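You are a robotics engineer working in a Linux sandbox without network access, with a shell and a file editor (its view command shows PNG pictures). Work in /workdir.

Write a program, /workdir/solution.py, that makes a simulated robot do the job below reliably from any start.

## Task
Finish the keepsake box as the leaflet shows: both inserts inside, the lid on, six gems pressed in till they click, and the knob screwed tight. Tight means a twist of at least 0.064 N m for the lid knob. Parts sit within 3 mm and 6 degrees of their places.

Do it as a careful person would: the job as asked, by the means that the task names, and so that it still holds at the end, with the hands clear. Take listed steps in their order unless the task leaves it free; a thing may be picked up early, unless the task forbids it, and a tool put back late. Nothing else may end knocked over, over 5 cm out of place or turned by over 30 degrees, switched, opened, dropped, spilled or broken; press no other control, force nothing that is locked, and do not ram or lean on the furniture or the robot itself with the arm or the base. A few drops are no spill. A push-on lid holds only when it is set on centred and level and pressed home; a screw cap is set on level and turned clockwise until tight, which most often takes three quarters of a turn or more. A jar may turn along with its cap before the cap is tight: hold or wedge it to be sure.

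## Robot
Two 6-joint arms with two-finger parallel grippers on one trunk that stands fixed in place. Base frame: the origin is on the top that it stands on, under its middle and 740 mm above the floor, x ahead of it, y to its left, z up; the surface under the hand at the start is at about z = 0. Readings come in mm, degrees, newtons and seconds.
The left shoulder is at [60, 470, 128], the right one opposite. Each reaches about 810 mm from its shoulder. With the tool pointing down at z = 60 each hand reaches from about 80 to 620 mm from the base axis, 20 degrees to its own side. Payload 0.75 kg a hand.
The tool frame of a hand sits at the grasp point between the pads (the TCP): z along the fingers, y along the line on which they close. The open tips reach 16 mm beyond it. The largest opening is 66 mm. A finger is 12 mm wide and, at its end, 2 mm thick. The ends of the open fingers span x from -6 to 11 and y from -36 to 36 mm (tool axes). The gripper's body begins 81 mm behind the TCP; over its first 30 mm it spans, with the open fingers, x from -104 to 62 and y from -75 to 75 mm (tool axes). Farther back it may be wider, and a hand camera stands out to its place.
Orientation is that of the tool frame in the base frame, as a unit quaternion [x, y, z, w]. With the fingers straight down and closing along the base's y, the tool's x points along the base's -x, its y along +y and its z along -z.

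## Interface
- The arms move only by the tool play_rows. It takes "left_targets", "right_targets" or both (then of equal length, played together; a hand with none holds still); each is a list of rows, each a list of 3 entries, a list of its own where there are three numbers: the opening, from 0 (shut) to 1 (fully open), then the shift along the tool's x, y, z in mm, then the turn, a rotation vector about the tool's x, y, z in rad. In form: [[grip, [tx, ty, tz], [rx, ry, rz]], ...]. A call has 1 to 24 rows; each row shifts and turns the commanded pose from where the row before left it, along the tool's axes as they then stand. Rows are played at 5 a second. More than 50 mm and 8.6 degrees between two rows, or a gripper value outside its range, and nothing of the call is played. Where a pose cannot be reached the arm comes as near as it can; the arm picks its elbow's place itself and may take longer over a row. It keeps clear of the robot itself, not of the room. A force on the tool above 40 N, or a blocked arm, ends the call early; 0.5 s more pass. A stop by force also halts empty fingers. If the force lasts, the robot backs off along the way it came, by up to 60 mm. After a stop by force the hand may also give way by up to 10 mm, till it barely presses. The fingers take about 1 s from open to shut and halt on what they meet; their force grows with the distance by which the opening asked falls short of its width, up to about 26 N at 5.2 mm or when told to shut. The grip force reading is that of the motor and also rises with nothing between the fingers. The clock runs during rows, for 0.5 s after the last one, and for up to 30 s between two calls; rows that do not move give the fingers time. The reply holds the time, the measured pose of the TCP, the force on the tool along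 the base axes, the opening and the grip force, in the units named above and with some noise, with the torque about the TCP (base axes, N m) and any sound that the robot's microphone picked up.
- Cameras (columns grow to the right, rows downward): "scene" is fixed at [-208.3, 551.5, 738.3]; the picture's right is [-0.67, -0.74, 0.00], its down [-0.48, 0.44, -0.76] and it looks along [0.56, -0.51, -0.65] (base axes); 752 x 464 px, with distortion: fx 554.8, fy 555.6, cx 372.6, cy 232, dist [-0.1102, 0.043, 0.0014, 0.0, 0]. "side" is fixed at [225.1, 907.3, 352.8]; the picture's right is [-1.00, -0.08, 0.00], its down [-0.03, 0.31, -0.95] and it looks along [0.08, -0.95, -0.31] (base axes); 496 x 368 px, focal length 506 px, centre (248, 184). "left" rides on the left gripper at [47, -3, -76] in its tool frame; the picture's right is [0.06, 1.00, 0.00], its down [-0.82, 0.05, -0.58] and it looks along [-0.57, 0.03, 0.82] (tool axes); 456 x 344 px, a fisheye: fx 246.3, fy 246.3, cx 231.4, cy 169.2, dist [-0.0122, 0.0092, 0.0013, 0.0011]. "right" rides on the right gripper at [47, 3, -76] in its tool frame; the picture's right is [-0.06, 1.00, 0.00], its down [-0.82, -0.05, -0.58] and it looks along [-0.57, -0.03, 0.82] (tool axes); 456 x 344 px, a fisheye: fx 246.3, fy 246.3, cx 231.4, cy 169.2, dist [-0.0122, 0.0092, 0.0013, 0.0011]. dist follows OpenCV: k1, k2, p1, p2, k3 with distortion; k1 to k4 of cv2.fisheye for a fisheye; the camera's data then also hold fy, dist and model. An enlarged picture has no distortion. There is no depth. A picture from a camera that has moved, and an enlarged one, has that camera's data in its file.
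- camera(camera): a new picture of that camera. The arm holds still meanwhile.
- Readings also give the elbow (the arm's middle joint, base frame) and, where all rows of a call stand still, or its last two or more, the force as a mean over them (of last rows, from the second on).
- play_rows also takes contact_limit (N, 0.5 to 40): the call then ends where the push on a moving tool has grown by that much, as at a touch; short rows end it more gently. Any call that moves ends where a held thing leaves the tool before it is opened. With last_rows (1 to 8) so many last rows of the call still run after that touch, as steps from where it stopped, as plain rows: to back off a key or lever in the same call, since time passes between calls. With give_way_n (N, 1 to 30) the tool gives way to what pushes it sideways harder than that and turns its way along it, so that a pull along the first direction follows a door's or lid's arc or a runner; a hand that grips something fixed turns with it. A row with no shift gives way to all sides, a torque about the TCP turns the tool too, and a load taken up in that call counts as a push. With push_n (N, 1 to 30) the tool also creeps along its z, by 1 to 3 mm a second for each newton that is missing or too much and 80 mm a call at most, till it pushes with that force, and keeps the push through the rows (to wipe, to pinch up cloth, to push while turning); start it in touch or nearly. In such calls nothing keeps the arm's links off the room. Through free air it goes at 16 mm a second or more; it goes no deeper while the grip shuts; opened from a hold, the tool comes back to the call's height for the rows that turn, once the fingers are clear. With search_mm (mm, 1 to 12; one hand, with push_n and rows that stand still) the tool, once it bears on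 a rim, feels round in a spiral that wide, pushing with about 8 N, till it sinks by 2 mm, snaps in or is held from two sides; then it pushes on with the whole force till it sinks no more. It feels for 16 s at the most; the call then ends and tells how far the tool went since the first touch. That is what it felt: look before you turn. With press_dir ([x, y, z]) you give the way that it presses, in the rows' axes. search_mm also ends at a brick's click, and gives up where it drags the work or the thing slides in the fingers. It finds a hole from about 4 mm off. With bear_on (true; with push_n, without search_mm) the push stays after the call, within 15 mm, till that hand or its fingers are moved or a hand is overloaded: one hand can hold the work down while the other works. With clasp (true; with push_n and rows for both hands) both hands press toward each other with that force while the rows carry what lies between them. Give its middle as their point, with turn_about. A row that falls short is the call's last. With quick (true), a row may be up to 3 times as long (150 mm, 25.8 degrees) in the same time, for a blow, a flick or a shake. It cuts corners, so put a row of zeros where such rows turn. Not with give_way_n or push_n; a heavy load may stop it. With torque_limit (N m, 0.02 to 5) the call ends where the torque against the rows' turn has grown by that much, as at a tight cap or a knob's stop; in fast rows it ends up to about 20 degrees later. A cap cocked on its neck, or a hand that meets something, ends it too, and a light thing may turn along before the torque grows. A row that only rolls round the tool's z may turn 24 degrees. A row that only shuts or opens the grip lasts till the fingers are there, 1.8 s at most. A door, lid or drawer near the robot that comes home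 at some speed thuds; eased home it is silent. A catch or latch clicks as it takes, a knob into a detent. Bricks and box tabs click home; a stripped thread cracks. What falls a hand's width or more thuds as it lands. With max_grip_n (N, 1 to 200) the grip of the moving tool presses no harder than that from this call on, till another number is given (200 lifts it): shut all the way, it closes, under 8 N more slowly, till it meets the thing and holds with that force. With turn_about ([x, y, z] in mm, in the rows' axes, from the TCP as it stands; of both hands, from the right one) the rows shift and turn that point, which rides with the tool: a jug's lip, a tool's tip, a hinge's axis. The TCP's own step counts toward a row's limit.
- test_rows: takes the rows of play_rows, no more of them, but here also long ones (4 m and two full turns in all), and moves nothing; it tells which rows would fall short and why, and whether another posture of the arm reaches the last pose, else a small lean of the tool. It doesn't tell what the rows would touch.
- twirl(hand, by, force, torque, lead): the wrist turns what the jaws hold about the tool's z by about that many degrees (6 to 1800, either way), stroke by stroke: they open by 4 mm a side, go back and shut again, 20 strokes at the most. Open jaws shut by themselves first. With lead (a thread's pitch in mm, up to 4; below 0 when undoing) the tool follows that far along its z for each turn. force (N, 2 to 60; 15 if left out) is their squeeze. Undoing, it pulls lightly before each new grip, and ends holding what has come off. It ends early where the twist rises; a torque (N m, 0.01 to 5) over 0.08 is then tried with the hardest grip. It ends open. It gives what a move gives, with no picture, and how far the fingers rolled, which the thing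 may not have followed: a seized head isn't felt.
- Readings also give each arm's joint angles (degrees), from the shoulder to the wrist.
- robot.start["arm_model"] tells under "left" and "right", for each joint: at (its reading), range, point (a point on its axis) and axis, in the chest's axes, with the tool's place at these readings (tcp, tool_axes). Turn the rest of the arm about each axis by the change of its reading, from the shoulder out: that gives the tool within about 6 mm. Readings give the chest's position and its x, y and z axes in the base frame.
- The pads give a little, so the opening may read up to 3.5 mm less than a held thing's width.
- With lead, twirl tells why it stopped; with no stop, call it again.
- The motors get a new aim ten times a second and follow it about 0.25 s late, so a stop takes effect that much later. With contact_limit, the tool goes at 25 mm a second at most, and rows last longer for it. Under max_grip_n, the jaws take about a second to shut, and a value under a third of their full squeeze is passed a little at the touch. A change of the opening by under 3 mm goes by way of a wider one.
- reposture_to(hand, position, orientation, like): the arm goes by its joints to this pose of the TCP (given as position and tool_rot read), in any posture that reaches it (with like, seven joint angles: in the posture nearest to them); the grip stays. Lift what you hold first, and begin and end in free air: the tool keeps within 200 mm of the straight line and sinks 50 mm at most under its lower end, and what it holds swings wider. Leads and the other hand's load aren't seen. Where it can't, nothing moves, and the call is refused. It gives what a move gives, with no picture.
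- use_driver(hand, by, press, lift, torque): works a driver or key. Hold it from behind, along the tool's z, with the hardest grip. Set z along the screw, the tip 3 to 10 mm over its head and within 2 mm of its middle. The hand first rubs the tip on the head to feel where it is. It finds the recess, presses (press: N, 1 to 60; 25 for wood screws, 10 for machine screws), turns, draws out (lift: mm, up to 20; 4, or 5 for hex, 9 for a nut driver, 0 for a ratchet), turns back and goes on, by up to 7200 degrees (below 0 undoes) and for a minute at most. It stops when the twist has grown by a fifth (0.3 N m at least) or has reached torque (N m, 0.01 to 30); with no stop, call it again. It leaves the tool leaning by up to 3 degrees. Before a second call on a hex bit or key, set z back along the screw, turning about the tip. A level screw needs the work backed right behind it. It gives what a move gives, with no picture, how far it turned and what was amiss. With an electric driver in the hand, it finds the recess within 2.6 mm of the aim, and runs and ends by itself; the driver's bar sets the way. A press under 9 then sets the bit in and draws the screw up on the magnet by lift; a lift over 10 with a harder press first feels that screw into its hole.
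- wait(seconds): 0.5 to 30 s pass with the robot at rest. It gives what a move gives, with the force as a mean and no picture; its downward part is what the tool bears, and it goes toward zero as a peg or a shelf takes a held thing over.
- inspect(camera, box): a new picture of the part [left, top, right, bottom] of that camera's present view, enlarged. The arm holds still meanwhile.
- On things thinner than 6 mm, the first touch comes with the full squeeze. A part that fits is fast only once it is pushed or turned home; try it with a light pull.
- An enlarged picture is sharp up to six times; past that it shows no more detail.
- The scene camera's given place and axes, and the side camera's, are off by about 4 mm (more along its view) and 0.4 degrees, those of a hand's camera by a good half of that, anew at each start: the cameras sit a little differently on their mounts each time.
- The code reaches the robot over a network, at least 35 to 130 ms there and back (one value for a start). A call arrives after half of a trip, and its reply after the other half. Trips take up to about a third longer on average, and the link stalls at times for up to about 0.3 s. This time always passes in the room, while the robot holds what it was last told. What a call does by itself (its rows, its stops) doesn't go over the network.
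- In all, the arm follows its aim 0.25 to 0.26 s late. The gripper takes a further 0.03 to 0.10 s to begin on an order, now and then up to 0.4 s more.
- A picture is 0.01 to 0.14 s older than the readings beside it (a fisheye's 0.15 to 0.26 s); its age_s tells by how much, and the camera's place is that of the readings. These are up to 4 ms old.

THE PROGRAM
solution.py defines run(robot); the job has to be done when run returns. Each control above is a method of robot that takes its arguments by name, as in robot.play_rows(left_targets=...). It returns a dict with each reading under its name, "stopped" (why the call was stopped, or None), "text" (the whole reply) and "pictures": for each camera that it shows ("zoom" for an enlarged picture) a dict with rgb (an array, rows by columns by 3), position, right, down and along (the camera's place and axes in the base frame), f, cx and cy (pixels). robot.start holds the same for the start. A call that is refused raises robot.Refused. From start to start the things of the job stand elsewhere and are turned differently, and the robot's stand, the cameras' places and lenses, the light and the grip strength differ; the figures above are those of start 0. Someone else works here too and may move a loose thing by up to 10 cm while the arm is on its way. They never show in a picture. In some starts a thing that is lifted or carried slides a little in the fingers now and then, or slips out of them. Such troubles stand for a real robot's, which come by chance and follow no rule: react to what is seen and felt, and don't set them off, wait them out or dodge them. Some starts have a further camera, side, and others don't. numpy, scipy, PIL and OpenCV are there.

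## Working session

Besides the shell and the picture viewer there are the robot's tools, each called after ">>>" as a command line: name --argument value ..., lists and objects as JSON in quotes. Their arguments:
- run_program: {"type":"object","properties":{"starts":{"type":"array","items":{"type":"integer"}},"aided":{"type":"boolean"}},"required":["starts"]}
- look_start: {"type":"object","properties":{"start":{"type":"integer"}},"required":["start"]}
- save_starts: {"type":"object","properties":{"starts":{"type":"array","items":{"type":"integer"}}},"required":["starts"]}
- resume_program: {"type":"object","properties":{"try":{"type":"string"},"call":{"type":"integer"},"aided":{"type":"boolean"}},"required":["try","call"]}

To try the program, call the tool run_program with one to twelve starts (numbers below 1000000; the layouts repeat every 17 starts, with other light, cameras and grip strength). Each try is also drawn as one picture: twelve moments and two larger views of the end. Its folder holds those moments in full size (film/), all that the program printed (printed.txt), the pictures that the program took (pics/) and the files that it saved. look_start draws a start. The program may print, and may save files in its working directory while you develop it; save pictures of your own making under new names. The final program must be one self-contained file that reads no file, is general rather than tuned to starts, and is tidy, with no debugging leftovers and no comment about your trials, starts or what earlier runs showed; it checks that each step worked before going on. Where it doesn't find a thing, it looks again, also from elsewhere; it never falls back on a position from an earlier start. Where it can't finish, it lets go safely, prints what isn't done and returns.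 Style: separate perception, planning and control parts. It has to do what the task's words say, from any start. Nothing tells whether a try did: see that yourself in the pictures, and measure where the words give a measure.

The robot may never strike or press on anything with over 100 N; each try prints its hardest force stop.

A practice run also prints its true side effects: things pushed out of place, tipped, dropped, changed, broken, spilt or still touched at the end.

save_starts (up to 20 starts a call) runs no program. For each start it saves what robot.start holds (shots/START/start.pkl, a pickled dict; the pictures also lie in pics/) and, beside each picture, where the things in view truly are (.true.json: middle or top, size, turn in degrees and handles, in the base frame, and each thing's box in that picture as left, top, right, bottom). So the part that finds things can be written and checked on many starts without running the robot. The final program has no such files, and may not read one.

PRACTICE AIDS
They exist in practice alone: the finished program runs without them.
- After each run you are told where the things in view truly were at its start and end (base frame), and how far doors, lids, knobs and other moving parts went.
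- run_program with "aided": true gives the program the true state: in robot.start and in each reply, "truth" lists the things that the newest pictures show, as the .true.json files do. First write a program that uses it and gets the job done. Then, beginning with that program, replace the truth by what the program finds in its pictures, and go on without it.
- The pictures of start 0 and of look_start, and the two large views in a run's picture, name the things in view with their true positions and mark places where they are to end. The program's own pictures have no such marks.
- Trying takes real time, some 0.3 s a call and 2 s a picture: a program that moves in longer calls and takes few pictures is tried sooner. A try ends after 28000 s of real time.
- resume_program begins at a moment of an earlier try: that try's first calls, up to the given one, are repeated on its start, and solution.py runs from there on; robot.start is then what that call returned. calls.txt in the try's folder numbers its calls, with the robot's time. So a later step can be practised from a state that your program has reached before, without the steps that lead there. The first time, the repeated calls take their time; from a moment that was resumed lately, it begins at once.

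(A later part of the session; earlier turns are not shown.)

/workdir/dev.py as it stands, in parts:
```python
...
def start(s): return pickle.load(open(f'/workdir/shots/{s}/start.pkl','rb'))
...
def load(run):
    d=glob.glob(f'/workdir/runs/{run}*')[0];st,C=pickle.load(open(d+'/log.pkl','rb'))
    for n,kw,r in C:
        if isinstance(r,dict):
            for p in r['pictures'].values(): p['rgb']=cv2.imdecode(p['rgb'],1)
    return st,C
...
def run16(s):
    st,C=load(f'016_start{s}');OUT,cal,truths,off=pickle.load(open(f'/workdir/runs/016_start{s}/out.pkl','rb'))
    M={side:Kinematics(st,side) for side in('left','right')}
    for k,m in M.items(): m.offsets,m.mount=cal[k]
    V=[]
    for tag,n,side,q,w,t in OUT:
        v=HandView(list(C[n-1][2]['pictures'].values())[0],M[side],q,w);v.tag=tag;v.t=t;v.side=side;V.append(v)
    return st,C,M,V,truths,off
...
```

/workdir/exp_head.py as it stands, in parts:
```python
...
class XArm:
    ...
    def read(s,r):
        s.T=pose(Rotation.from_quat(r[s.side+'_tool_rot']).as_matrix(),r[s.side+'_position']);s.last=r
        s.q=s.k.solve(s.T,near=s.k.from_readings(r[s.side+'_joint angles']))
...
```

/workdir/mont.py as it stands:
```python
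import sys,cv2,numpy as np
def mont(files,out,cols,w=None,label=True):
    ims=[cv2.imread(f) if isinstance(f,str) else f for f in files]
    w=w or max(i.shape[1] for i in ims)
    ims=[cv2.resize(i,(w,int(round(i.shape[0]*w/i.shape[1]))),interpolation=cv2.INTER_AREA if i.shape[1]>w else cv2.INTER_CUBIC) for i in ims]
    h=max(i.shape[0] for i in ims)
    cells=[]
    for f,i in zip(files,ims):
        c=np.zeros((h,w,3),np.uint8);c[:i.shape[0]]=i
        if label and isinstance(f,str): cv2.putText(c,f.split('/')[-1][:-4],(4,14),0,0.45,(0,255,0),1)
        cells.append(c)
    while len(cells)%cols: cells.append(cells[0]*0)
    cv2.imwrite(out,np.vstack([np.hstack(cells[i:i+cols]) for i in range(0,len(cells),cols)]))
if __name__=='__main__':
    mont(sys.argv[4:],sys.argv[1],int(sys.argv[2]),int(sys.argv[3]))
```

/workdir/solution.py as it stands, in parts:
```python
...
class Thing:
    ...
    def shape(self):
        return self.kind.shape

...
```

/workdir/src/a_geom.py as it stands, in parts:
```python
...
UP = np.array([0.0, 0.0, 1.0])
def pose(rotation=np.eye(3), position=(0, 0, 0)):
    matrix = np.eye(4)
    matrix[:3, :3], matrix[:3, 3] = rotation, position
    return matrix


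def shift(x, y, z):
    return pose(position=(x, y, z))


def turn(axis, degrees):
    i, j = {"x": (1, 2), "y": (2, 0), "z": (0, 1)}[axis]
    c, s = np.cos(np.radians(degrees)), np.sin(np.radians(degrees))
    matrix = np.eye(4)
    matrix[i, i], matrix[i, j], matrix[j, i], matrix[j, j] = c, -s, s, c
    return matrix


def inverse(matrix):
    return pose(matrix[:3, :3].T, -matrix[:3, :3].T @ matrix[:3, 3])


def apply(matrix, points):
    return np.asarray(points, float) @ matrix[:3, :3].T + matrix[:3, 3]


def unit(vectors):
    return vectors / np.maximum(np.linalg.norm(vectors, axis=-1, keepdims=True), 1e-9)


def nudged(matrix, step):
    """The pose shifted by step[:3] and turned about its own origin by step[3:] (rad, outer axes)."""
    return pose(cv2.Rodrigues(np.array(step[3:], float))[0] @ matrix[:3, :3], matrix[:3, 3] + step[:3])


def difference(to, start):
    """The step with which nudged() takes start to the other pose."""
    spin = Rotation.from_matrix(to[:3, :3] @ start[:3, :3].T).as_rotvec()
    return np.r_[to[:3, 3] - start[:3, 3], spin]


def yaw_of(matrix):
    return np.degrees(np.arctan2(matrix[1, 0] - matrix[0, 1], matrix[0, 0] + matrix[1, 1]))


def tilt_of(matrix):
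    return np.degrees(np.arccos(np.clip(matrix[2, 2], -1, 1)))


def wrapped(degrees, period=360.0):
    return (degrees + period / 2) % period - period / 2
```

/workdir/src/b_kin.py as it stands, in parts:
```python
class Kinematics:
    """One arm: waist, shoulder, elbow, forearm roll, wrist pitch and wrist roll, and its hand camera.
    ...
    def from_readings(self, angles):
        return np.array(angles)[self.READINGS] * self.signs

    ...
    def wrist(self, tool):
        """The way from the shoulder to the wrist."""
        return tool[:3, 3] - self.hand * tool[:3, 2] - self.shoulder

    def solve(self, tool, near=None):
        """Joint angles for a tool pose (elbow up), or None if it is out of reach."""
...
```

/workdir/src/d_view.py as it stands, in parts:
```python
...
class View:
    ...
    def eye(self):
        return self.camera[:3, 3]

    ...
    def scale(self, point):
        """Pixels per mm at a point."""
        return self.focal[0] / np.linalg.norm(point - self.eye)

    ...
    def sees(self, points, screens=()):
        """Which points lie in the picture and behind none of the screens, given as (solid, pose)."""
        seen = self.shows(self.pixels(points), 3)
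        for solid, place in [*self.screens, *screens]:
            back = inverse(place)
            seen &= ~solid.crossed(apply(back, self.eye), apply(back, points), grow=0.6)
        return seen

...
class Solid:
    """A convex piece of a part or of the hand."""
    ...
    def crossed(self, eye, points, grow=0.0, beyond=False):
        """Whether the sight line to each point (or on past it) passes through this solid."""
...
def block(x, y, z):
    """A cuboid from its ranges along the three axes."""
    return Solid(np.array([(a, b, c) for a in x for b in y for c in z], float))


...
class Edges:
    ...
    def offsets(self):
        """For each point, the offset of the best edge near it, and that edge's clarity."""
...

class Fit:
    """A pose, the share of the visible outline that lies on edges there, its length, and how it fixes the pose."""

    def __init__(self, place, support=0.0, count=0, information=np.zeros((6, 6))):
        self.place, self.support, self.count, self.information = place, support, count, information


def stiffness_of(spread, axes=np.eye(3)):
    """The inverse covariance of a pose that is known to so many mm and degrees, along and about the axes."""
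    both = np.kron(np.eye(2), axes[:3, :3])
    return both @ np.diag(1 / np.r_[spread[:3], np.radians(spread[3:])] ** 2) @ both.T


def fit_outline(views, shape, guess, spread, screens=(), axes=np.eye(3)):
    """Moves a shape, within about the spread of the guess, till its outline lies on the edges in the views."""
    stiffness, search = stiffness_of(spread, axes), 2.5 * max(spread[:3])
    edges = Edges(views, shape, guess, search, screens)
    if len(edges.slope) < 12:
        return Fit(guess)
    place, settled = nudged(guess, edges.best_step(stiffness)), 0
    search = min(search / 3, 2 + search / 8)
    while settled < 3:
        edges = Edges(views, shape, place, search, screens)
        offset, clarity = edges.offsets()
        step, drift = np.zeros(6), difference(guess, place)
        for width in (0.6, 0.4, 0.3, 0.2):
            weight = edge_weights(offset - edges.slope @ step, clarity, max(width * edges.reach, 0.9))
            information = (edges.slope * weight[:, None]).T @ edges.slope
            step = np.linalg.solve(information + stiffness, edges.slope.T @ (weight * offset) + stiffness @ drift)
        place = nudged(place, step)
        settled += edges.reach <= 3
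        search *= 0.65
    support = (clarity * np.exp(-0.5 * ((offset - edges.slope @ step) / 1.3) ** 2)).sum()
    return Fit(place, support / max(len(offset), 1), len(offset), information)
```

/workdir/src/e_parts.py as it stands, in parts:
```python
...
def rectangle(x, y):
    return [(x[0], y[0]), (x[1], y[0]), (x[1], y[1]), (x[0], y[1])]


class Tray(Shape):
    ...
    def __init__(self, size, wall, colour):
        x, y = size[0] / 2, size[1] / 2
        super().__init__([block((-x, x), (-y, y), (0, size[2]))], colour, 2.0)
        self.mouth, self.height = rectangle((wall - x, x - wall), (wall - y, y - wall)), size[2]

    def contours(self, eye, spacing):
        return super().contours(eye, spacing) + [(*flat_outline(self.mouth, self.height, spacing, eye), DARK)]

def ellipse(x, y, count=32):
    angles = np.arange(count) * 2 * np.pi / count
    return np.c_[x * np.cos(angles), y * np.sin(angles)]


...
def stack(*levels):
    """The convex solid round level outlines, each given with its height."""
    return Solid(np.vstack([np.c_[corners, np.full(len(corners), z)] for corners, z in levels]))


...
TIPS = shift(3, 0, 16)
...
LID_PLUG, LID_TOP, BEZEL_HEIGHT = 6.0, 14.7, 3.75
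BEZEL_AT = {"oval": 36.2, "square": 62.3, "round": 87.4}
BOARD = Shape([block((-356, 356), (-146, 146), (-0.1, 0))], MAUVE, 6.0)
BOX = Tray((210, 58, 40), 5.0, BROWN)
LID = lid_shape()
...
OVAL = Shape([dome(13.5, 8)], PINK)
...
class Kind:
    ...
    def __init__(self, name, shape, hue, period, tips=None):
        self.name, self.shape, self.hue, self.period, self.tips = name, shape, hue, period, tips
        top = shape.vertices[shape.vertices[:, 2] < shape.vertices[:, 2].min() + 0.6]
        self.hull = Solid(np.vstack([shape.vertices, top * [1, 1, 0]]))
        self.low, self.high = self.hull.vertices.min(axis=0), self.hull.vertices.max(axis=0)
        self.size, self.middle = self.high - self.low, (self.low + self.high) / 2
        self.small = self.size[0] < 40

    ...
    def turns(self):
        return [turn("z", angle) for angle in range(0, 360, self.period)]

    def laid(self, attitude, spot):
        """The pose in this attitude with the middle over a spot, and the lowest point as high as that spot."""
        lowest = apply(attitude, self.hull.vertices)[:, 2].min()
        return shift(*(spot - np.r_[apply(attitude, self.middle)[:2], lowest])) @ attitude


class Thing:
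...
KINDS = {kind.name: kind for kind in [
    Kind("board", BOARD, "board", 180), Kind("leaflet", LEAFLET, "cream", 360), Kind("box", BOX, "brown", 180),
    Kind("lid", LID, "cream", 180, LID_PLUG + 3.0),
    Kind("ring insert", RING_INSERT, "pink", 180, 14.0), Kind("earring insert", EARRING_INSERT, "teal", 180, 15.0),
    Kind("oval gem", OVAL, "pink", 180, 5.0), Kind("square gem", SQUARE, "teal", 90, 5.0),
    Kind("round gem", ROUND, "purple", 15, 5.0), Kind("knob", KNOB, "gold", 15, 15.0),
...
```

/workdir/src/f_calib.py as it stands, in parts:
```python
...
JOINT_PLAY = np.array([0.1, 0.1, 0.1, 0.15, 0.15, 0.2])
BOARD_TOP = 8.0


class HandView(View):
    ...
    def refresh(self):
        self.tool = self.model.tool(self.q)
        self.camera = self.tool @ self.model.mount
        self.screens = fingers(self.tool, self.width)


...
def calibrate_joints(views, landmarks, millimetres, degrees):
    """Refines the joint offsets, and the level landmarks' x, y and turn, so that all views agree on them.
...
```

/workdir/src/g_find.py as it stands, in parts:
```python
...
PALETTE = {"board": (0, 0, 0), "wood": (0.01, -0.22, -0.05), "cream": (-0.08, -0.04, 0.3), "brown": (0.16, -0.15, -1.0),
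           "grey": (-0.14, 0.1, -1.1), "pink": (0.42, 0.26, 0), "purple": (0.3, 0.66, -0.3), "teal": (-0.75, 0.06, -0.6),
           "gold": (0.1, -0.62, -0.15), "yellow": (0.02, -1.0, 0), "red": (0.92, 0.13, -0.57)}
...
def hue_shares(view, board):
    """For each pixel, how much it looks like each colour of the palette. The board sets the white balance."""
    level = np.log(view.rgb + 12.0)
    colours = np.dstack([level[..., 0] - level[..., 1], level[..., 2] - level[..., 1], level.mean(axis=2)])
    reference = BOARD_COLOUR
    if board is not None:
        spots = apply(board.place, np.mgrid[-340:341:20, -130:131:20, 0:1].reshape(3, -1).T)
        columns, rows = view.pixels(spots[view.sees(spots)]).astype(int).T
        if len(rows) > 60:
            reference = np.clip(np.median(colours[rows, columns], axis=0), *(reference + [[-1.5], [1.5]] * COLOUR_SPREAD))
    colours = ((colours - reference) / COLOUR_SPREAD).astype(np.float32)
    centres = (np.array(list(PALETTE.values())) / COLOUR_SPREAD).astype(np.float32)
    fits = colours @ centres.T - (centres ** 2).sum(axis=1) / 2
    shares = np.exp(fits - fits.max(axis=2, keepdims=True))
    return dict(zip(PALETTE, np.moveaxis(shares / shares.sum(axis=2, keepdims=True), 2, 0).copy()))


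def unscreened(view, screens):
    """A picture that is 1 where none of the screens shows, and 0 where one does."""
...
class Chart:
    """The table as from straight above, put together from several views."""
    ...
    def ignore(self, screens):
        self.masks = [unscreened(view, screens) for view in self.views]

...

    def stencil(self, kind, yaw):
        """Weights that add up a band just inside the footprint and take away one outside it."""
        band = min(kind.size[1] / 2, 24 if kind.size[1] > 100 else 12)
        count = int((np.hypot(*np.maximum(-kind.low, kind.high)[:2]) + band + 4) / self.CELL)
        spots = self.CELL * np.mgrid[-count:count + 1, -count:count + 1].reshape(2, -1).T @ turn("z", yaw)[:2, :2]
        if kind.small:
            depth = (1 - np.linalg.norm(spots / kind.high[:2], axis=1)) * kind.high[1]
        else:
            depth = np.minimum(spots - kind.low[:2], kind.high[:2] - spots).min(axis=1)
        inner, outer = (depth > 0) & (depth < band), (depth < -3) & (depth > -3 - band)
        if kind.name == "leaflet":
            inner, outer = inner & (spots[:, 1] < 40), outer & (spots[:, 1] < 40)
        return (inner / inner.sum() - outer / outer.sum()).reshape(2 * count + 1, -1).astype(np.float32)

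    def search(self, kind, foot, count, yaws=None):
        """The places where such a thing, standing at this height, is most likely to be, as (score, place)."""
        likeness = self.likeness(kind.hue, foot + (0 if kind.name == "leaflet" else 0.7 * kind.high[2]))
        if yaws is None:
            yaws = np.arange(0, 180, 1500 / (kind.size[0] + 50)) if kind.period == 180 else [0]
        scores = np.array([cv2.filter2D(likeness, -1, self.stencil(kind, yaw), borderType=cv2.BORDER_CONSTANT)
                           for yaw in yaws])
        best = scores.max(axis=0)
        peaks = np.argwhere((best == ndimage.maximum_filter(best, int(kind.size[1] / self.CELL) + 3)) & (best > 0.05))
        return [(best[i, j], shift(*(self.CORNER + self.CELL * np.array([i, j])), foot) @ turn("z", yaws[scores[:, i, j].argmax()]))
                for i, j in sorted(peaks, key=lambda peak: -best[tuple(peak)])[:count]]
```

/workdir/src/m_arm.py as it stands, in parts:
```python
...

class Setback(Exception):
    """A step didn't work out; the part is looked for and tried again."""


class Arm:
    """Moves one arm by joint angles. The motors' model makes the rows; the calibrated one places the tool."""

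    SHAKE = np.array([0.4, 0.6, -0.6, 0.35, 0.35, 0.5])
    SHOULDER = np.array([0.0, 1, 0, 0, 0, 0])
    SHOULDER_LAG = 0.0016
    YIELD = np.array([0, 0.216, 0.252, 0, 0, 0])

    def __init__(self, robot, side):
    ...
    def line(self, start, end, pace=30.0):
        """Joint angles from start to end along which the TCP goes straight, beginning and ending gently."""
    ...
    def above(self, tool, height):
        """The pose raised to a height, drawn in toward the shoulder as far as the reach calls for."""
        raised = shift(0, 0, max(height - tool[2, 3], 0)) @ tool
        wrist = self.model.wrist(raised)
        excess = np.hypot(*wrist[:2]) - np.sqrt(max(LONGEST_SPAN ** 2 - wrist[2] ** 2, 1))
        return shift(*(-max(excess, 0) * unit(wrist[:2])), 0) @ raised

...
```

```bash
cd /workdir; python3 - <<'EOF'
p='src/d_view.py';s=open(p).read()
a=s.index('class Fit:');b=s.index('def stiffness_of')
s=s[:a]+'''class Fit:
    """A pose, with the share of the visible outline that lies on edges there, and how well these fix the pose.

    weakest is that share for the level direction in which it is least, so a long thing's ends count too.
    """

    def __init__(self, place, slope=np.zeros((0, 6)), agreement=np.zeros(0), information=np.zeros((6, 6))):
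        self.place, self.count, self.information = place, len(slope), information
        self.support = agreement.sum() / max(self.count, 1)
        angles = np.radians(np.arange(0, 180, 10))
        facing = (unit(slope[:, :2]) @ [np.cos(angles), np.sin(angles)]) ** 4
        self.weakest = (agreement @ facing / (facing.sum(axis=0) + 1.5)).min()


'''+s[b:]
s=s.replace('''    support = (clarity * np.exp(-0.5 * ((offset - edges.slope @ step) / 1.3) ** 2)).sum()
    return Fit(place, support / max(len(offset), 1), len(offset), information)''','''    return Fit(place, edges.slope, clarity * np.exp(-0.5 * ((offset - edges.slope @ step) / 1.3) ** 2), information)''')
open(p,'w').write(s)

p='src/g_find.py';s=open(p).read()
s=s.replace('''    shares = np.exp(fits - fits.max(axis=2, keepdims=True))
    return dict(zip(PALETTE, np.moveaxis(shares / shares.sum(axis=2, keepdims=True), 2, 0).copy()))
''','''    shares = np.exp(fits - fits.max(axis=2, keepdims=True))
    shares = dict(zip(PALETTE, np.moveaxis(shares / shares.sum(axis=2, keepdims=True), 2, 0).copy()))
    shares["clutter"] = 1 - shares["board"] - shares["wood"] - shares["cream"]
    return shares
''')
s=s.replace('''    def stencil(self, kind, yaw):
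        """Weights that add up a band just inside the footprint and take away one outside it."""
''','''    def bands(self, kind, yaw):
        """Weights that average over a band just inside the footprint, and over one outside it."""
''')
s=s.replace('''        return (inner / inner.sum() - outer / outer.sum()).reshape(2 * count + 1, -1).astype(np.float32)
''','''        return [(cells / cells.sum()).reshape(2 * count + 1, -1).astype(np.float32) for cells in (inner, outer)]
''')
a=s.index('        likeness = self.likeness(kind.hue');b=s.index('        best = scores.max')
s=s[:a]+'''        height = foot + (0 if kind.name == "leaflet" else 0.75 * kind.high[2])
        likeness = self.likeness(kind.hue, height)
        layers = likeness, likeness + 0.4 * self.likeness("clutter", height)
        if yaws is None:
            yaws = np.arange(0, 180, 1500 / (kind.size[0] + 50)) if kind.period == 180 else [0]
        scores = np.array([np.subtract(*[cv2.filter2D(layer, -1, band, borderType=cv2.BORDER_CONSTANT)
                                         for layer, band in zip(layers, self.bands(kind, yaw))]) for yaw in yaws])
'''+s[b:]
s=s.replace('''        return [(best[i, j], shift(*(self.CORNER + self.CELL * np.array([i, j])), foot) @ turn("z", yaws[scores[:, i, j].argmax()]))
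                for i, j in sorted(peaks, key=lambda peak: -best[tuple(peak)])[:count]]''','''        peaks = sorted(map(tuple, peaks), key=lambda peak: -best[peak])[:count]
        return [(best[peak], shift(*(self.CORNER + self.CELL * np.array(peak)), foot)
                 @ turn("z", yaws[scores[:, peak[0], peak[1]].argmax()])) for peak in peaks]''')
open(p,'w').write(s)

p='src/e_parts.py';s=open(p).read()
s=s.replace('''        self.mouth, self.height = rectangle((wall - x, x - wall), (wall - y, y - wall)), size[2]
''','''        self.mouth, self.height = rectangle((wall - x, x - wall), (wall - y, y - wall)), size[2]
        self.walls = [block(*ranges, (0, size[2])) for side in (-1, 1) for ranges in (
            ((side * (x - wall), side * x), (-y, y)), ((-x, x), (side * (y - wall), side * y)))]
''')
s=s.replace('''        top = shape.vertices[shape.vertices[:, 2] < shape.vertices[:, 2].min() + 0.6]
        self.hull = Solid(np.vstack([shape.vertices, top * [1, 1, 0]]))
''','''        underside = shape.vertices[shape.vertices[:, 2] < shape.vertices[:, 2].min() + 0.01]
        self.hull = Solid(np.vstack([shape.vertices, underside * [1, 1, 0]]))
''')
open(p,'w').write(s)
EOF
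cat > src/h_scene.py <<'EOF'


# ======================================================================================
# Perception: what is where, and how a loose part lies
# ======================================================================================

STOCK = {"lid": 1, "ring insert": 1, "earring insert": 1, "oval gem": 2, "square gem": 2, "round gem": 2, "knob": 1,
         "spare yellow gem": 1, "spare red gem": 1}
LID_SEAT = shift(0, 0, BOX.height - LID_PLUG)
ROBOT_BODY = [(stack((ellipse(radius, radius, 8), 0), (ellipse(radius, radius, 8), height)), shift(x, y, 0))
              for radius, height, x, y in ((120, 130, 60, 470), (120, 130, 60, -470), (60, 400, 0, 0))]
GROUND = block((-900, 900), (-900, 900), (-50, 0)), np.eye(4)


class Setback(Exception):
    """A step didn't work out; things are looked for anew and it is tried again."""


def sighted(kind, views, guess, screens):
    """The best fit of a large thing that lies level, in the few views that show it best."""
    rim, middle = kind.rim(guess @ shift(0, 0, kind.high[2] - 5)), apply(guess, kind.middle)
    views = sorted(views, key=lambda view: -view.sees(rim, screens).mean() ** 2 * view.scale(middle))[:4]
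    fits = [fit_outline([view], kind.shape, guess, [7, 7, 1, 0.2, 0.2, 3], screens) for view in views]
    return max(fits, key=lambda fit: fit.support + fit.weakest)


class Scene:
    """The board, the leaflet, the work (the box, or its lid once that is on) and the loose things."""

    def __init__(self):
        self.board = self.leaflet = self.work = None
        self.fitted, self.loose = [], []

    @property
    def closed(self):
        return self.work is not None and self.work.kind.name == "lid"

    def work_screens(self):
        box = [(KINDS["box"].hull, self.work.place @ inverse(LID_SEAT))] if self.closed else []
        return [self.work.screen] + box + self.fitted_screens()

    def fitted_screens(self):
        return [(kind.hull, self.work.place @ seat) for kind, seat in self.fitted if kind.small]

    def screens(self, but=None):
        """All that a hand has to keep clear of."""
        if self.work is None:
            return ROBOT_BODY
        return ROBOT_BODY + [self.leaflet.screen] + self.work_screens() + [t.screen for t in self.loose if t is not but]

    def ground(self):
        return [GROUND, (BOARD_SLAB, self.board.place)]

    def take_in(self, views):
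        """Finds everything in a survey's views. The first survey also calibrates the arms."""
        first = self.work is None
        if first:
            self.board = Thing(KINDS["board"], self.likeliest(Chart(views), "board", BOARD_TOP))
            for millimetres, degrees in ((20, 3), (10, 2)):
                calibrate_joints(views, [self.board], millimetres, degrees)
        chart = Chart(views, self.board)
        self.leaflet = Thing(KINDS["leaflet"], self.likeliest(chart, "leaflet", 0, np.arange(-126, -53, 2)))
        chart.ignore([self.leaflet.screen])
        self.find_work(chart)
        if first:
            for millimetres, degrees in ((6, 1.5), (3, 1)):
                calibrate_joints(views, [self.board, self.work], millimetres, degrees)
        self.find_loose(chart)

    @staticmethod
    def likeliest(chart, name, foot, yaws=None):
        found = chart.search(KINDS[name], foot, 1, yaws)
        if not found or found[0][0] < 0.15:
            raise Setback(f"the {name} isn't in sight")
        return found[0][1]

    def find_work(self, chart):
        name, foot = ("lid", BOARD_TOP + LID_SEAT[2, 3]) if self.closed else ("box", BOARD_TOP)
        fit = sighted(KINDS[name], chart.views, self.likeliest(chart, name, foot), self.fitted_screens())
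        note("work", fit.support, fit.weakest, fit.place[:3, 3], yaw_of(fit.place))
        if fit.support < 0.4:
            raise Setback(f"the {name} isn't in sight")
        before = -90 if self.work is None else yaw_of(self.work.place)
        yaw = before + wrapped(yaw_of(fit.place) - before, 180)
        self.work = Thing(KINDS[name], shift(*fit.place[:2, 3], foot) @ turn("z", yaw))

    def find_loose(self, chart):
        self.loose = []
        for small in (False, True):
            chart.ignore([self.leaflet.screen] + self.work_screens() + [thing.screen for thing in self.loose])
            for name, count in STOCK.items():
                kind = KINDS[name]
                count -= sum(fitted is kind for fitted, _ in self.fitted)
                if kind.small == small and count:
                    found = chart.search(kind, BOARD_TOP / 2, count)
                    note("found", name, [(round(float(s), 2), p[:2, 3].round().tolist()) for s, p in found])
                    self.loose += [Thing(kind, place) for score, place in found if score > 0.3]

    def lies(self, kind, attitude, spot):
        """The poses in which a part in this attitude can lie over a spot: on the board, beside it or over its edge."""
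        local = apply(inverse(self.board.place), spot)
        gaps = np.abs(local[:2]) - BOARD_HALF
        axis = np.argmax(gaps)
        beyond, outward = gaps[axis], np.sign(local[axis]) * self.board.place[:3, axis]
        poses = [kind.laid(attitude, np.r_[spot[:2], BOARD_TOP])] if beyond < 4 else []
        for slack in (-3, 0, 3) if beyond > -4 else ():
            for angle in np.radians(np.arange(0, 46)):
                tipped = kind.laid(nudged(attitude, np.r_[0, 0, 0, angle * np.cross(UP, outward)]), np.r_[spot[:2], 0])
                points = apply(tipped, kind.hull.vertices)
                section = cv2.convexHull(np.float32(np.c_[(points - spot) @ outward, points[:, 2]]))
                if all(cv2.pointPolygonTest(section, (slack - beyond, z), False) < 0 for z in (BOARD_TOP / 2, BOARD_TOP)):
                    if not any(np.allclose(tipped, other) for other in poses):
                        poses.append(tipped)
                    break
        return poses

    def guesses(self, part, top):
        """For each way up that a part may lie, the pose that best fits a view from above."""
        kind, chart = part.kind, Chart([top])
        found = [place for score, place in chart.search(kind, part.place[2, 3], 3) if score > 0.25]
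        rough = min(found, key=lambda place: np.linalg.norm(place[:2, 3] - part.middle[:2]), default=None)
        if rough is None or np.linalg.norm(rough[:2, 3] - part.middle[:2]) > 30:
            raise Setback(f"the {kind.name} isn't where it was")
        yaws = [yaw_of(rough)] if kind.period == 180 else range(0, kind.period, 30)
        ways = [(0, yaws), (180, yaws), (90, [yaws[0], yaws[0] + 180] if kind.period == 180 else range(0, 360, 45))]
        fits = []
        for roll, yaws in ways if kind.small else ways[:1]:
            poses = [place for yaw in yaws for place in self.lies(kind, turn("z", yaw) @ turn("x", roll), rough[:3, 3])]
            fits.append(max((fit_outline([top], kind.shape, place, [2.5, 2.5, 2, *[leeway(place)] * 2, 12])
                             for place in poses), key=lambda fit: fit.support))
        return fits


def leeway(place):
    """Degrees by which a part's tilt is in doubt: few if it lies flat on a face."""
    return 0.7 if abs(wrapped(tilt_of(place), 180)) < 1 else 4.0


def side_support(kind, fit, views):
    """How well a pose that was found from above also fits views from the side."""
    doubt = leeway(fit.place)
    return np.mean([fit_outline([view], kind.shape, fit.place, [4, 4, 4, doubt, doubt, 3]).support for view in views])
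EOF
python3 - <<'EOF'
p='/workdir/src/e_parts.py';s=open(p).read()
s=s.replace('''BOX = Tray''','''BOARD_TOP, BOARD_HALF = 8.0, np.array([360.0, 150.0])
BOARD_SLAB = block((-360, 360), (-150, 150), (-BOARD_TOP, 0))
BOX = Tray''')
open(p,'w').write(s)
p='/workdir/src/f_calib.py';s=open(p).read()
s=s.replace("BOARD_TOP = 8.0\n","");open(p,'w').write(s)
p='/workdir/src/m_arm.py';s=open(p).read()
a=s.index('class Setback');b=s.index('class Arm')
s=s[:a]+s[b:];open(p,'w').write(s)
EOF
cat >> dev.py <<'EOF'
VERB=[0]
def note(*a):
    if VERB[0]: print('   #',*[('%.2f'%x if isinstance(x,float) else x) for x in a])
def kname(n): return {'keepsake box':'box','keepsake box lid':'lid','lid knob':'knob','keepsake box project board':'board','keepsake box leaflet':'leaflet','yellow oval gem':'spare yellow gem','red square gem':'spare red gem'}.get(n,n)
def d6(a,b): d=difference(a,b);d[3:]=np.degrees(d[3:]);return d
EOF
cat > t36.py <<'EOF'
from dev import *
import time
for s in map(int,sys.argv[1:]):
    st,C,M,V,truths,off=run16(s);SV=[v for v in V if v.tag=='survey']
    cal={k:m.offsets.copy() for k,m in M.items()}
    for m in M.values(): m.offsets=np.zeros(6)
    for v in V: v.refresh()
    t0=time.time();sc=Scene();VERB[0]=1;sc.take_in(SV);print(s,'t',time.time()-t0,[m.offsets-cal[k] for k,m in M.items()])
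    for v in V: v.refresh()
    for top,low in zip(V,V[1:]):
        if top.tag=='top':
            t=top.t;k=KINDS[t['name'].replace('lid ','')];part=min([p for p in sc.loose if p.kind is k],key=lambda p:np.linalg.norm(p.middle-t['centre']))
            t0=time.time()
            try: F=sc.guesses(part,top)
            except Setback as e: print(e);continue
            S=[side_support(k,f,[low]) for f in F]
            print('%-11s %3d'%(k.name,t['tilt']),'top',np.array([f.support for f in F]),'low',np.array(S),'tilts',np.array([tilt_of(f.place) for f in F]).round(),'z %.1f/%.0f'%(apply(F[np.argmax(S)].place,k.middle)[2],t['centre'][2]),'%.1fs'%(time.time()-t0))
EOF
python3 t36.py 40 43 | cut -c1-200
```

```text
   # work 0.74 0.67 [314.38  39.58   8.21] 89.57
   # found lid [(0.5, [310.0, 318.0])]
   # found ring insert [(0.93, [162.0, 258.0])]
   # found earring insert [(0.82, [388.0, -308.0])]
   # found oval gem [(0.82, [94.0, -196.0]), (0.81, [136.0, 96.0])]
   # found square gem [(0.94, [328.0, -206.0]), (0.93, [240.0, -356.0])]
   # found round gem [(0.89, [310.0, -100.0]), (0.84, [214.0, -298.0])]
   # found knob [(0.59, [162.0, -86.0])]
   # found spare yellow gem [(0.64, [264.0, -170.0])]
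   # found spare red gem [(0.9, [210.0, -226.0])]
40 t 8.727537393569946 [array([ 0.03,  0.03,  0.  , -0.  , -0.05,  0.01]), array([ 0.03,  0.24, -0.45, -0.05,  0.28, -0.01])]
square gem    0 top [0.74 0.73 0.56] low [0.78 0.41 0.4 ] tilts [  0. 180.  86.] z 6.8/6 0.3s
round gem     0 top [0.62 0.62 0.45] low [0.84 0.62 0.45] tilts [  0. 180.  92.] z 15.3/14 0.2s
square gem    0 top [0.76 0.75 0.66] low [0.9  0.61 0.26] tilts [  1. 179.  92.] z 14.2/14 0.3s
oval gem      0 top [0.56 0.58 0.31] low [0.74 0.57 0.44] tilts [  0. 180.  97.] z 5.6/6 0.3s
round gem     0 top [0.65 0.58 0.45] low [0.8  0.57 0.55] tilts [  1. 180.  89.] z 11.4/14 0.2s
knob          0 top [0.49 0.31 0.24] low [0.5  0.16 0.14] tilts [  0. 179.  85.] z 23.5/22 0.3s
oval gem     90 top [0.35 0.32 0.97] low [0.35 0.28 0.21] tilts [ 29. 148.  89.] z 9.4/8 0.4s
   # work 0.71 0.68 [367.72 -10.83   7.85] 89.67
   # found lid [(0.56, [402.0, 260.0])]
   # found ring insert [(0.94, [290.0, 316.0])]
   # found earring insert [(0.88, [446.0, -364.0])]
   # found oval gem [(0.9, [266.0, -144.0]), (0.77, [266.0, -372.0])]
   # found square gem [(0.93, [526.0, -310.0]), (0.92, [206.0, -242.0])]
   # found round gem [(0.88, [446.0, -38.0]), (0.61, [152.0, -208.0])]
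   # found knob [(0.6, [312.0, -100.0])]
   # found spare yellow gem [(0.51, [318.0, -218.0])]
   # found spare red gem [(0.85, [262.0, -274.0])]
43 t 8.055668592453003 [array([ 0.02,  0.06, -0.08,  0.01, -0.03, -0.14]), array([-0.06,  0.04, -0.06, -0.06, -0.03, -0.14])]
oval gem     32 top [0.76 0.75 0.35] low [0.55 0.57 0.38] tilts [ 32. 149.  90.] z 10.1/12 0.4s
square gem  180 top [0.52 0.52 0.59] low [0.53 0.62 0.43] tilts [  0. 180.  93.] z 2.2/6 0.3s
square gem    0 top [0.74 0.45 0.66] low [0.81 0.5  0.36] tilts [  0. 179.  88.] z 11.8/14 0.3s
round gem     0 top [0.58 0.57 0.47] low [0.83 0.61 0.42] tilts [  0. 180.  93.] z 4.5/6 0.2s
oval gem      0 top [0.61 0.6  0.34] low [0.62 0.53 0.22] tilts [  0. 180.  84.] z 12.8/14 0.3s
knob          0 top [0.51 0.27 0.33] low [0.56 0.14 0.21] tilts [  1. 180.  80.] z 21.9/22 0.3s
```

```bash
cd /workdir; cat > src/k_plan.py <<'EOF'


# ======================================================================================
# Planning: what goes where, by which hand and grasp, and from where to look
# ======================================================================================

FULL_OPENING = 66.0
LONGEST_SPAN = 592.0
LEANS = (0, 12, -12, 24, -24)


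class Step:
    """A part and its seat on the work; at the entry height above that, the two just meet."""

    def __init__(self, label, name, seat, entry):
        self.label, self.kind, self.seat, self.entry = label, KINDS[name], seat, entry


STEPS = [Step("the ring insert", "ring insert", shift(-51, 0, 5), 35.0),
         Step("the earring insert", "earring insert", shift(51, 0, 5), 35.0),
         Step("the lid", "lid", LID_SEAT, LID_PLUG),
         *[Step(f"the {side} {cut} gem", f"{cut} gem", shift(end * at, 0, LID_TOP) @ turn("z", 90), BEZEL_HEIGHT)
           for cut, at in BEZEL_AT.items() for side, end in (("left", -1), ("right", 1))],
         Step("the knob", "knob", shift(0, 0, LID_TOP), 9.0)]


def hand_points():
    """Points on one shut finger, and on the gripper's body with its cameras, in the tool frame."""
    back = np.r_[0:30:4, 30:73:7]
    half, inner, outer = (np.interp(back, (0, 30, 72), row) for row in ((5.2, 15.2, 29), (0, 1.5, 4), (1.6, 11.4, 27)))
    blade = np.vstack([np.c_[half * share, y, -back] for share in np.linspace(-1, 1, 5) for y in (inner, outer)])
    blocks = [((-30, 30), (-75, 75), (-111, -81)), ((30, 64), (-20, 20), (-111, -66)),
              ((-106, -30), (-30, 30), (-150, -92)), ((-50, 50), (-45, 45), (-230, -111))]
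    grids = [np.meshgrid(*[np.linspace(a, b, 2 + (b - a) // 22) for a, b in ranges]) for ranges in blocks]
    return apply(TIPS, blade), np.vstack([np.stack(grid, -1).reshape(-1, 3) for grid in grids])


BLADE, BODY = hand_points()


def blades(tool, openings):
    return apply(tool, np.vstack([(BLADE + [0, gap / 2, 0]) * [1, side, 1] for gap in openings for side in (-1, 1)]))


def clearance(points, screens):
    """How far the points stay from the nearest of these solids, roughly, up to 50 mm."""
    least = 50.0
    for solid, place in screens:
        local = apply(inverse(place), points)
        near = (local > solid.vertices.min(axis=0) - abs(least)) & (local < solid.vertices.max(axis=0) + abs(least))
        if near.all(axis=1).any():
            least = min(least, (local[near.all(axis=1)] @ solid.planes[:, :3].T + solid.planes[:, 3]).max(axis=1).min())
    return least


def hand_room(tool, openings, screens):
    """Clearance of the hand, at each of these openings, from the solids, and of its body from the board."""
    body = apply(tool, BODY)
    return min(clearance(blades(tool, openings), screens), clearance(body, screens) - 5, body[:, 2].min() - BOARD_TOP - 3)


def strain(arm, tool):
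    """How awkward a pose is for an arm, or None if it can't work there."""
    q = arm.model.solve(tool)
    if q is None or np.linalg.norm(arm.model.wrist(shift(0, 0, 35) @ tool)) > LONGEST_SPAN:
        return None
    if arm.model.room(q) < 8 or abs(q[3]) > 100 or q[4] < 20:
        return None
    return max(60 - q[2], 0) / 10 + max(25 - arm.model.room(q), 0) / 10 + max(30 - q[4], 0) / 5 + abs(q[5]) / 400


class Grasp:
    """A pose of the tool in a part's frame: turned about the part's axis, then leaning about the closing line."""

    def __init__(self, kind, yaw, lean, gap=7.0):
        self.yaw, self.lean, self.gap = yaw, lean, gap
        self.width = np.ptp(kind.shape.vertices @ turn("z", yaw)[:3, 1])
        self.opening = min(self.width + 2 * gap, FULL_OPENING)
        deeper = np.interp(abs(lean), (0, 24, 40, 50), (0, -0.5, -0.5, 2))
        tips = shift(0, 0, TIPS[2, 3]) if kind.name == "knob" else TIPS
        self.hold = shift(0, 0, kind.tips) @ turn("z", yaw) @ turn("y", 180 + lean) @ shift(0, 0, deeper) @ inverse(tips)

    def room(self, tool, screens):
        """Clearance of the hand at the pose, and on its way down to it."""
        return min(hand_room(shift(0, 0, rise) @ tool, (self.width, self.opening), screens) for rise in (0, 20))


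class Transfer:
    """One carry: an arm takes a part with a grasp and sets it at a place, which may be its seat."""

    def __init__(self, cost, arm, grasp, place, final):
        self.cost, self.arm, self.grasp, self.place, self.final = cost, arm, grasp, place, final


def takes(arms, part, ways, scene, screens):
    """The grasps, given as (yaw, lean), with which a part can be picked up, as (cost, arm, grasp), cheapest first."""
    found = []
    for yaw, lean in ways:
        for gap in (7.0, 4.0):
            grasp = Grasp(part.kind, yaw, lean, gap)
            tool = part.place @ grasp.hold
            slant = np.degrees(np.arccos(np.clip(-tool[2, 2], -1, 1)))
            efforts = [(strain(arm, tool), arm) for arm in arms if slant < 50]
            efforts = [(effort, arm) for effort, arm in efforts if effort is not None]
            if efforts and clearance(blades(tool, (grasp.opening,)), scene.ground()) > 0:
                room = grasp.room(tool, screens)
                cost = slant / 8 + max(10 - room, 0) / 2 + (7 - gap) * 0.6
                found += [(cost + effort, arm, grasp) for effort, arm in efforts if room > 1]
                if room > 6:
                    break
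    return sorted(found, key=lambda take: take[0])


def plan_fitting(arms, part, step, scene, screens):
    """The best carry straight to the part's seat, or None."""
    kind, plans = part.kind, []
    if tilt_of(part.place) > (8 if kind.small else 25):
        return None
    ways = [(yaw, lean) for yaw in range(0, 360, kind.period) for lean in ((0,) if kind.small else LEANS)]
    for cost, arm, grasp in takes(arms, part, ways, scene, screens)[:8]:
        for spin in kind.turns():
            place = scene.work.place @ step.seat @ spin
            tool = place @ grasp.hold
            effort = strain(arm, tool)
            if effort is not None:
                room = hand_room(tool, (grasp.width, grasp.width + 5), [scene.leaflet.screen] + scene.fitted_screens())
                blind = 0 if kind.small else -(inverse(scene.work.place) @ tool)[0, 0] * step.seat[0, 3] / 40
                if room > 1:
                    plans.append(Transfer(cost + effort + blind + max(8 - room, 0) / 2, arm, grasp, place, True))
    return min(plans, key=lambda plan: plan.cost, default=None)


def stance(part, yaw, lean):
    """The attitude in which a part so grasped is set down, closing line along y, or None.

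    It is upright or, for a gem that lies upside down, on its side. The last few degrees are left to its weight.
    """
    if tilt_of(part.place) < 135:
        roll = 0
    elif part.kind.period != 180 or yaw % 180:
        roll = -90 * np.sign(lean)
    else:
        return None
    short = np.clip(lean + roll, -42, 36) - (lean + roll)
    return turn("y", roll + short) @ turn("z", -yaw) if abs(short) <= 15 else None


def free_spots(arms, part, seat, scene, screens):
    """Spots on the board with room round them, the handiest for going on to the seat first."""
    kind, spots = part.kind, []
    fitters = [arm for arm in arms if strain(arm, seat @ Grasp(kind, 0, 0).hold) is not None] or arms
    reach = BOARD_HALF - kind.size[1] / 2 - 18
    for x, y in np.mgrid[-reach[0]:reach[0]:20, -reach[1]:reach[1]:20].reshape(2, -1).T:
        spot = apply(scene.board.place, (x, y, 0))
        room = clearance(spot[None] + 6 * UP, screens) - kind.size[1] / 2
        efforts = [strain(arm, shift(*spot) @ turn("y", 180)) for arm in fitters if room > 12]
        efforts = [effort for effort in efforts if effort is not None]
        if efforts:
            detour = sum(np.linalg.norm(spot[:2] - end[:2, 3]) for end in (part.place, seat))
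            spots.append((min(efforts) + (50 - room) / 8 + detour / 150, spot))
    return sorted(spots, key=lambda spot: spot[0])


def stands(arm, kind, grasp, attitude, spot, screens):
    """The ways to set a held part down on a spot, as (cost, place), the cheapest first."""
    found = []
    for heading in range(0, 360, 30):
        place = kind.laid(turn("z", heading) @ attitude, spot)
        effort = strain(arm, place @ grasp.hold)
        if effort is not None:
            room = min(grasp.room(place @ grasp.hold, screens), clearance(kind.rim(place), screens))
            if room > 6:
                found.append((effort + (30 - min(room, 30)) / 10, place))
    return sorted(found, key=lambda stand: stand[0])


def plan_shifting(arms, part, step, scene, screens):
    """The best carry to a spot from which the part can be fitted, or one that turns a gem nearer to upright."""
    kind = part.kind
    yaws = range(0, 360, min(kind.period, 90) if kind.small else 180)
    ways = [(yaw, lean) for yaw in yaws for lean in (range(-177, 180, 6) if kind.small else LEANS)]
    ways = [way for way in ways if stance(part, *way) is not None]
    spots, plans = free_spots(arms, part, scene.work.place @ step.seat, scene, screens), []
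    for cost, arm, grasp in takes(arms, part, ways, scene, screens)[:30]:
        attitude = stance(part, grasp.yaw, grasp.lean)
        cost += abs(wrapped(tilt_of(attitude), 90)) / 5
        if len(plans) < 6:
            for spot_cost, spot in spots:
                plan = next((Transfer(cost + spot_cost + effort, arm, grasp, place, False)
                             for effort, place in stands(arm, kind, grasp, attitude, spot, screens)[:4]
                             if leads_on(arms, kind, place, step, scene, screens)), None)
                if plan:
                    plans.append(plan)
                    break
    return min(plans, key=lambda plan: plan.cost, default=None)


def leads_on(arms, kind, place, step, scene, screens):
    """Whether a part that is left at a place can be taken on from there."""
    if tilt_of(place) < 45:
        upright = shift(*place[:2, 3], BOARD_TOP) @ turn("z", yaw_of(place))
        return plan_fitting(arms, Thing(kind, upright), step, scene, screens) is not None
    part = Thing(kind, place)
    ways = [(yaw, lean) for yaw in range(0, 360, 90) for lean in (-54, -48, -42, 42, 48)]
    return bool(takes(arms, part, ways, scene, screens))


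def vantages(arms, thing, screens, lean, away, height, headings=range(0, 360, 15)):
    """Poses of an open hand that look at a thing from so far away and so high, as (cost, arm, tool), best first."""
    found = []
    for arm in arms:
        for heading in headings:
            attitude = turn("z", heading) @ turn("y", 180 + lean)
            eye = thing.middle + apply(turn("z", heading), (-away, 0, height))
            tool = shift(*(eye - apply(attitude, arm.model.mount[:3, 3]))) @ attitude
            cost = strain(arm, tool)
            room = hand_room(tool, (FULL_OPENING,), screens) if cost is not None else 0
            if room > 8:
                for solid, place in screens:
                    sight = apply(inverse(place), eye), apply(inverse(place), thing.points + 2 * UP)
                    cost += 10 * solid.crossed(*sight).mean() + 2 * solid.crossed(*sight, 3, beyond=True).mean()
                cost += max(25 - room, 0) / 8 + np.abs(arm.model.solve(tool) - arm.q).sum() / 300 + 2 * arm.parked
                found.append((cost, arm, tool))
    return sorted(found, key=lambda vantage: vantage[0])


def top_vantage(arms, thing, screens):
    """The best pose for a look from above; far things are seen at more of a slant."""
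    height = 125 + thing.kind.size[0] / 2
    for lean, away in ((0, 0.3), (-15, 0.6), (-30, 1.0)):
        for _, arm, tool in vantages(arms, thing, screens, lean, away * height, height)[:1]:
            return arm, tool
    raise Setback(f"no hand gets a look at the {thing.kind.name}")


def side_vantage(arms, thing, screens, earlier):
    """The best pose for a low look, broadside to an oval and not along the earlier views, or None."""
    fresh = [heading for heading in range(0, 360, 15) if all(
        apply(turn("z", heading), (1, 0, 0)) @ unit(thing.middle - view.eye) < 0.8 for view in earlier)]
    across = [heading for heading in fresh if abs(apply(turn("z", heading), (1, 0, 0)) @ thing.place[:3, 0]) < 0.6]
    for headings in [across, fresh] if thing.kind.period == 180 else [fresh]:
        for cost, arm, tool in vantages(arms, thing, screens, -45, 220, 65, headings)[:1]:
            if cost < 9 or headings is fresh:
                return arm, tool
    return None
EOF
cat > t37.py <<'EOF'
from dev import *
from types import SimpleNamespace as NS
import time
def truths(s):
    seen={}
    for f in glob.glob(f'shots/{s}/pics/*.true.json'):
        d=json.load(open(f));d=d if isinstance(d,list) else d.get('things',d)
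        for t in d: seen[(t['name'],tuple(t.get('centre',[0])))]=t
    return list(seen.values())
def scene_of(s):
    T=truths(s);sc=Scene();g=lambda n:[t for t in T if kname(t['name'])==n]
    tp=lambda t:shift(*t['centre'][:2],t['foot_top_z'][0])@turn('z',t['yaw'])
    sc.board=Thing(KINDS['board'],shift(0,0,8)@tp(g('board')[0]));sc.work=Thing(KINDS['box'],tp(g('box')[0]));sc.leaflet=Thing(KINDS['leaflet'],tp(g('leaflet')[0])@shift(0,-96,0))
    for n in STOCK:
        for t in g(n):
            k=KINDS[n];roll={180:180,90:90}.get(t['tilt'],0);A=turn('z',t['yaw']+(90 if k.shape is OVAL else 0))@turn('x',roll)
            L=sc.lies(k,A,np.array(t['centre'],float));P=min(L,key=lambda p:abs(tilt_of(p)-t['tilt'])+abs(apply(p,k.middle)[2]-t['centre'][2])/10)
            sc.loose.append(Thing(k,P))
    return sc
if __name__=='__main__':
  for s in map(int,sys.argv[1:]):
    st=start(s);sc=scene_of(s);arms=[]
    for side in('left','right'):
        m=Kinematics(st,side);arms.append(NS(model=m,side=side,q=m.from_readings(st[side+'_joint angles']),parked=False))
    out=[];t0=time.time();worst=0
    for step in STEPS:
        c=[t for t in sc.loose if t.kind is step.kind];o=step.kind.name[:3]+':'
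        if not c: out.append(o+'unseen')
        else:
          part=min(c,key=lambda t:np.linalg.norm((t.place-sc.work.place@step.seat)[:2,3]))
          for n in range(5):
            scr=sc.screens(part);t1=time.time()
            try: top_vantage(arms,part,scr)
            except Setback: o+='[notop]'
            if part.kind.small and not side_vantage(arms,part,scr,[]): o+='[noside]'
            p=plan_fitting(arms,part,step,sc,scr) or plan_shifting(arms,part,step,sc,scr);worst=max(worst,time.time()-t1)
            if not p: o+='FAIL%s t%d'%(part.place[:2,3].round(),tilt_of(part.place));break
            o+=p.arm.side[0].upper()+('%d'%p.grasp.lean if p.grasp.lean else '')+('g' if p.grasp.gap<7 else '')+('(%.0f)'%p.cost if p.cost>8 else '')+' '
            if p.final: break
            R=p.place;ax=R[:3,2];tl=tilt_of(R);part.place=part.kind.laid(nudged(pose(R[:3,:3]),np.r_[0,0,0,unit(np.cross(UP,ax))*np.radians(round(tl/90)*90-tl)]),np.r_[apply(R,part.kind.middle)[:2],8])
          sc.loose.remove(part);out.append(o)
        sc.fitted.append((step.kind,step.seat))
        if step.kind.name=='lid': sc.work=Thing(step.kind,sc.work.place@step.seat)
    print(s,'|'.join(out),'%.0fs worst %.0f'%(time.time()-t0,worst),flush=True)
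EOF
export OMP_NUM_THREADS=1 OPENBLAS_NUM_THREADS=1; (timeout 550 python3 t37.py 0 1 2 3 4 5 6 7 8 > v/o1 2>&1 & timeout 550 python3 t37.py 9 10 11 12 13 14 15 16 > v/o2 2>&1; wait); cat v/o1 v/o2
```

```text
0 rin:L |ear:R |lid:L |ova:L |ova:R-27 R |squ:R-3 L |squ:R |rou:L |rou:R |kno:R-3 L  5s worst 2
1 rin:L |ear:R-12 |lid:L |ova:L-21(9) L |ova:R-9 L |squ:L |squ:R-3 L |rou:L |rou:R |kno:L  3s worst 1
2 rin:L |ear:L |lid:L |ova:L |ova:R-3 L |squ:R-3 L |squ:R |rou:L |rou:R |kno:L  3s worst 1
3 rin:L |ear:R |lid:L |ova:L |ova:R |squ:L |squ:R |rou:R3 L |rou:R |kno:R-3 L  6s worst 3
4 rin:L |ear:R |lid:L |ova:L |ova:R |squ:L |squ:R |rou:R-3 L |rou:R |kno:R-3 L  6s worst 2
5 rin:L |ear:R |lid:L-12 |ova:R-3 L |ova:R |squ:R-27(10) L |squ:R |rou:R-3 L |rou:R |kno:R  4s worst 1
6 rin:L |ear:R |lid:L |ova:FAIL[142.  97.] t94|ova:R |squ:R-3 L |squ:R |rou:R-3 L |rou:R |kno:R-3 L  7s worst 3
7 rin:FAIL[206. 394.] t0|ear:R |lid:L |ova:L |ova:L |squ:L |squ:R |rou:L |rou:R |kno:R-3 L  4s worst 2
8 rin:L |ear:L |lid:L |ova:R-3 L |ova:R-3 L |squ:L |squ:R |rou:R-3 L |rou:R-141(11) R-51(11) R |kno:R-3 L  142s worst 133
9 rin:L |ear:R |lid:L-12 |ova:R-3 L |ova:R33 R |squ:R-3 L |squ:R-141(11) R-51(10) R |rou:R9 L |rou:R |kno:R  38s worst 31
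10 rin:L |ear:L12 |lid:L |ova:R-3 L |ova:R-3 L |squ:R3 L |squ:R |rou:L |rou:R |kno:R-3 L  6s worst 2
11 rin:L-12 |ear:R |lid:L-24 |ova:R |ova:R-141(11) R-51(10) R |squ:R |squ:R |rou:R-3 L |rou:R |kno:R  27s worst 23
12 rin:L12 |ear:R-12 |lid:L |ova:L |ova:R-3 L |squ:R-3 L |squ:R |rou:R3 L |rou:R |kno:R-3 L  8s worst 3
13 rin:L |ear:R-12 |lid:L |ova:L |ova:R-3 L |squ:R-3 L |squ:R-141(12) R-57(11) R |rou:L-3 L |rou:R |kno:R-3 L  50s worst 41
14 rin:L |ear:R-12 |lid:L |ova:R-9 L |ova:R |squ:R-3 L |squ:R9 R |rou:FAIL[174. -22.] t180|rou:R |kno:R-3 L  120s worst 115
15 rin:L |ear:R-12 |lid:L |ova:L |ova:R9 L |squ:L |squ:L |rou:L |rou:R |kno:L-9 L  5s worst 3
16 rin:L |ear:R-12 |lid:L12 |ova:L-15 L |ova:R-21 L |squ:L-15 L |squ:L |rou:R-3 L |rou:R |kno:R-3 L  8s worst 2
```

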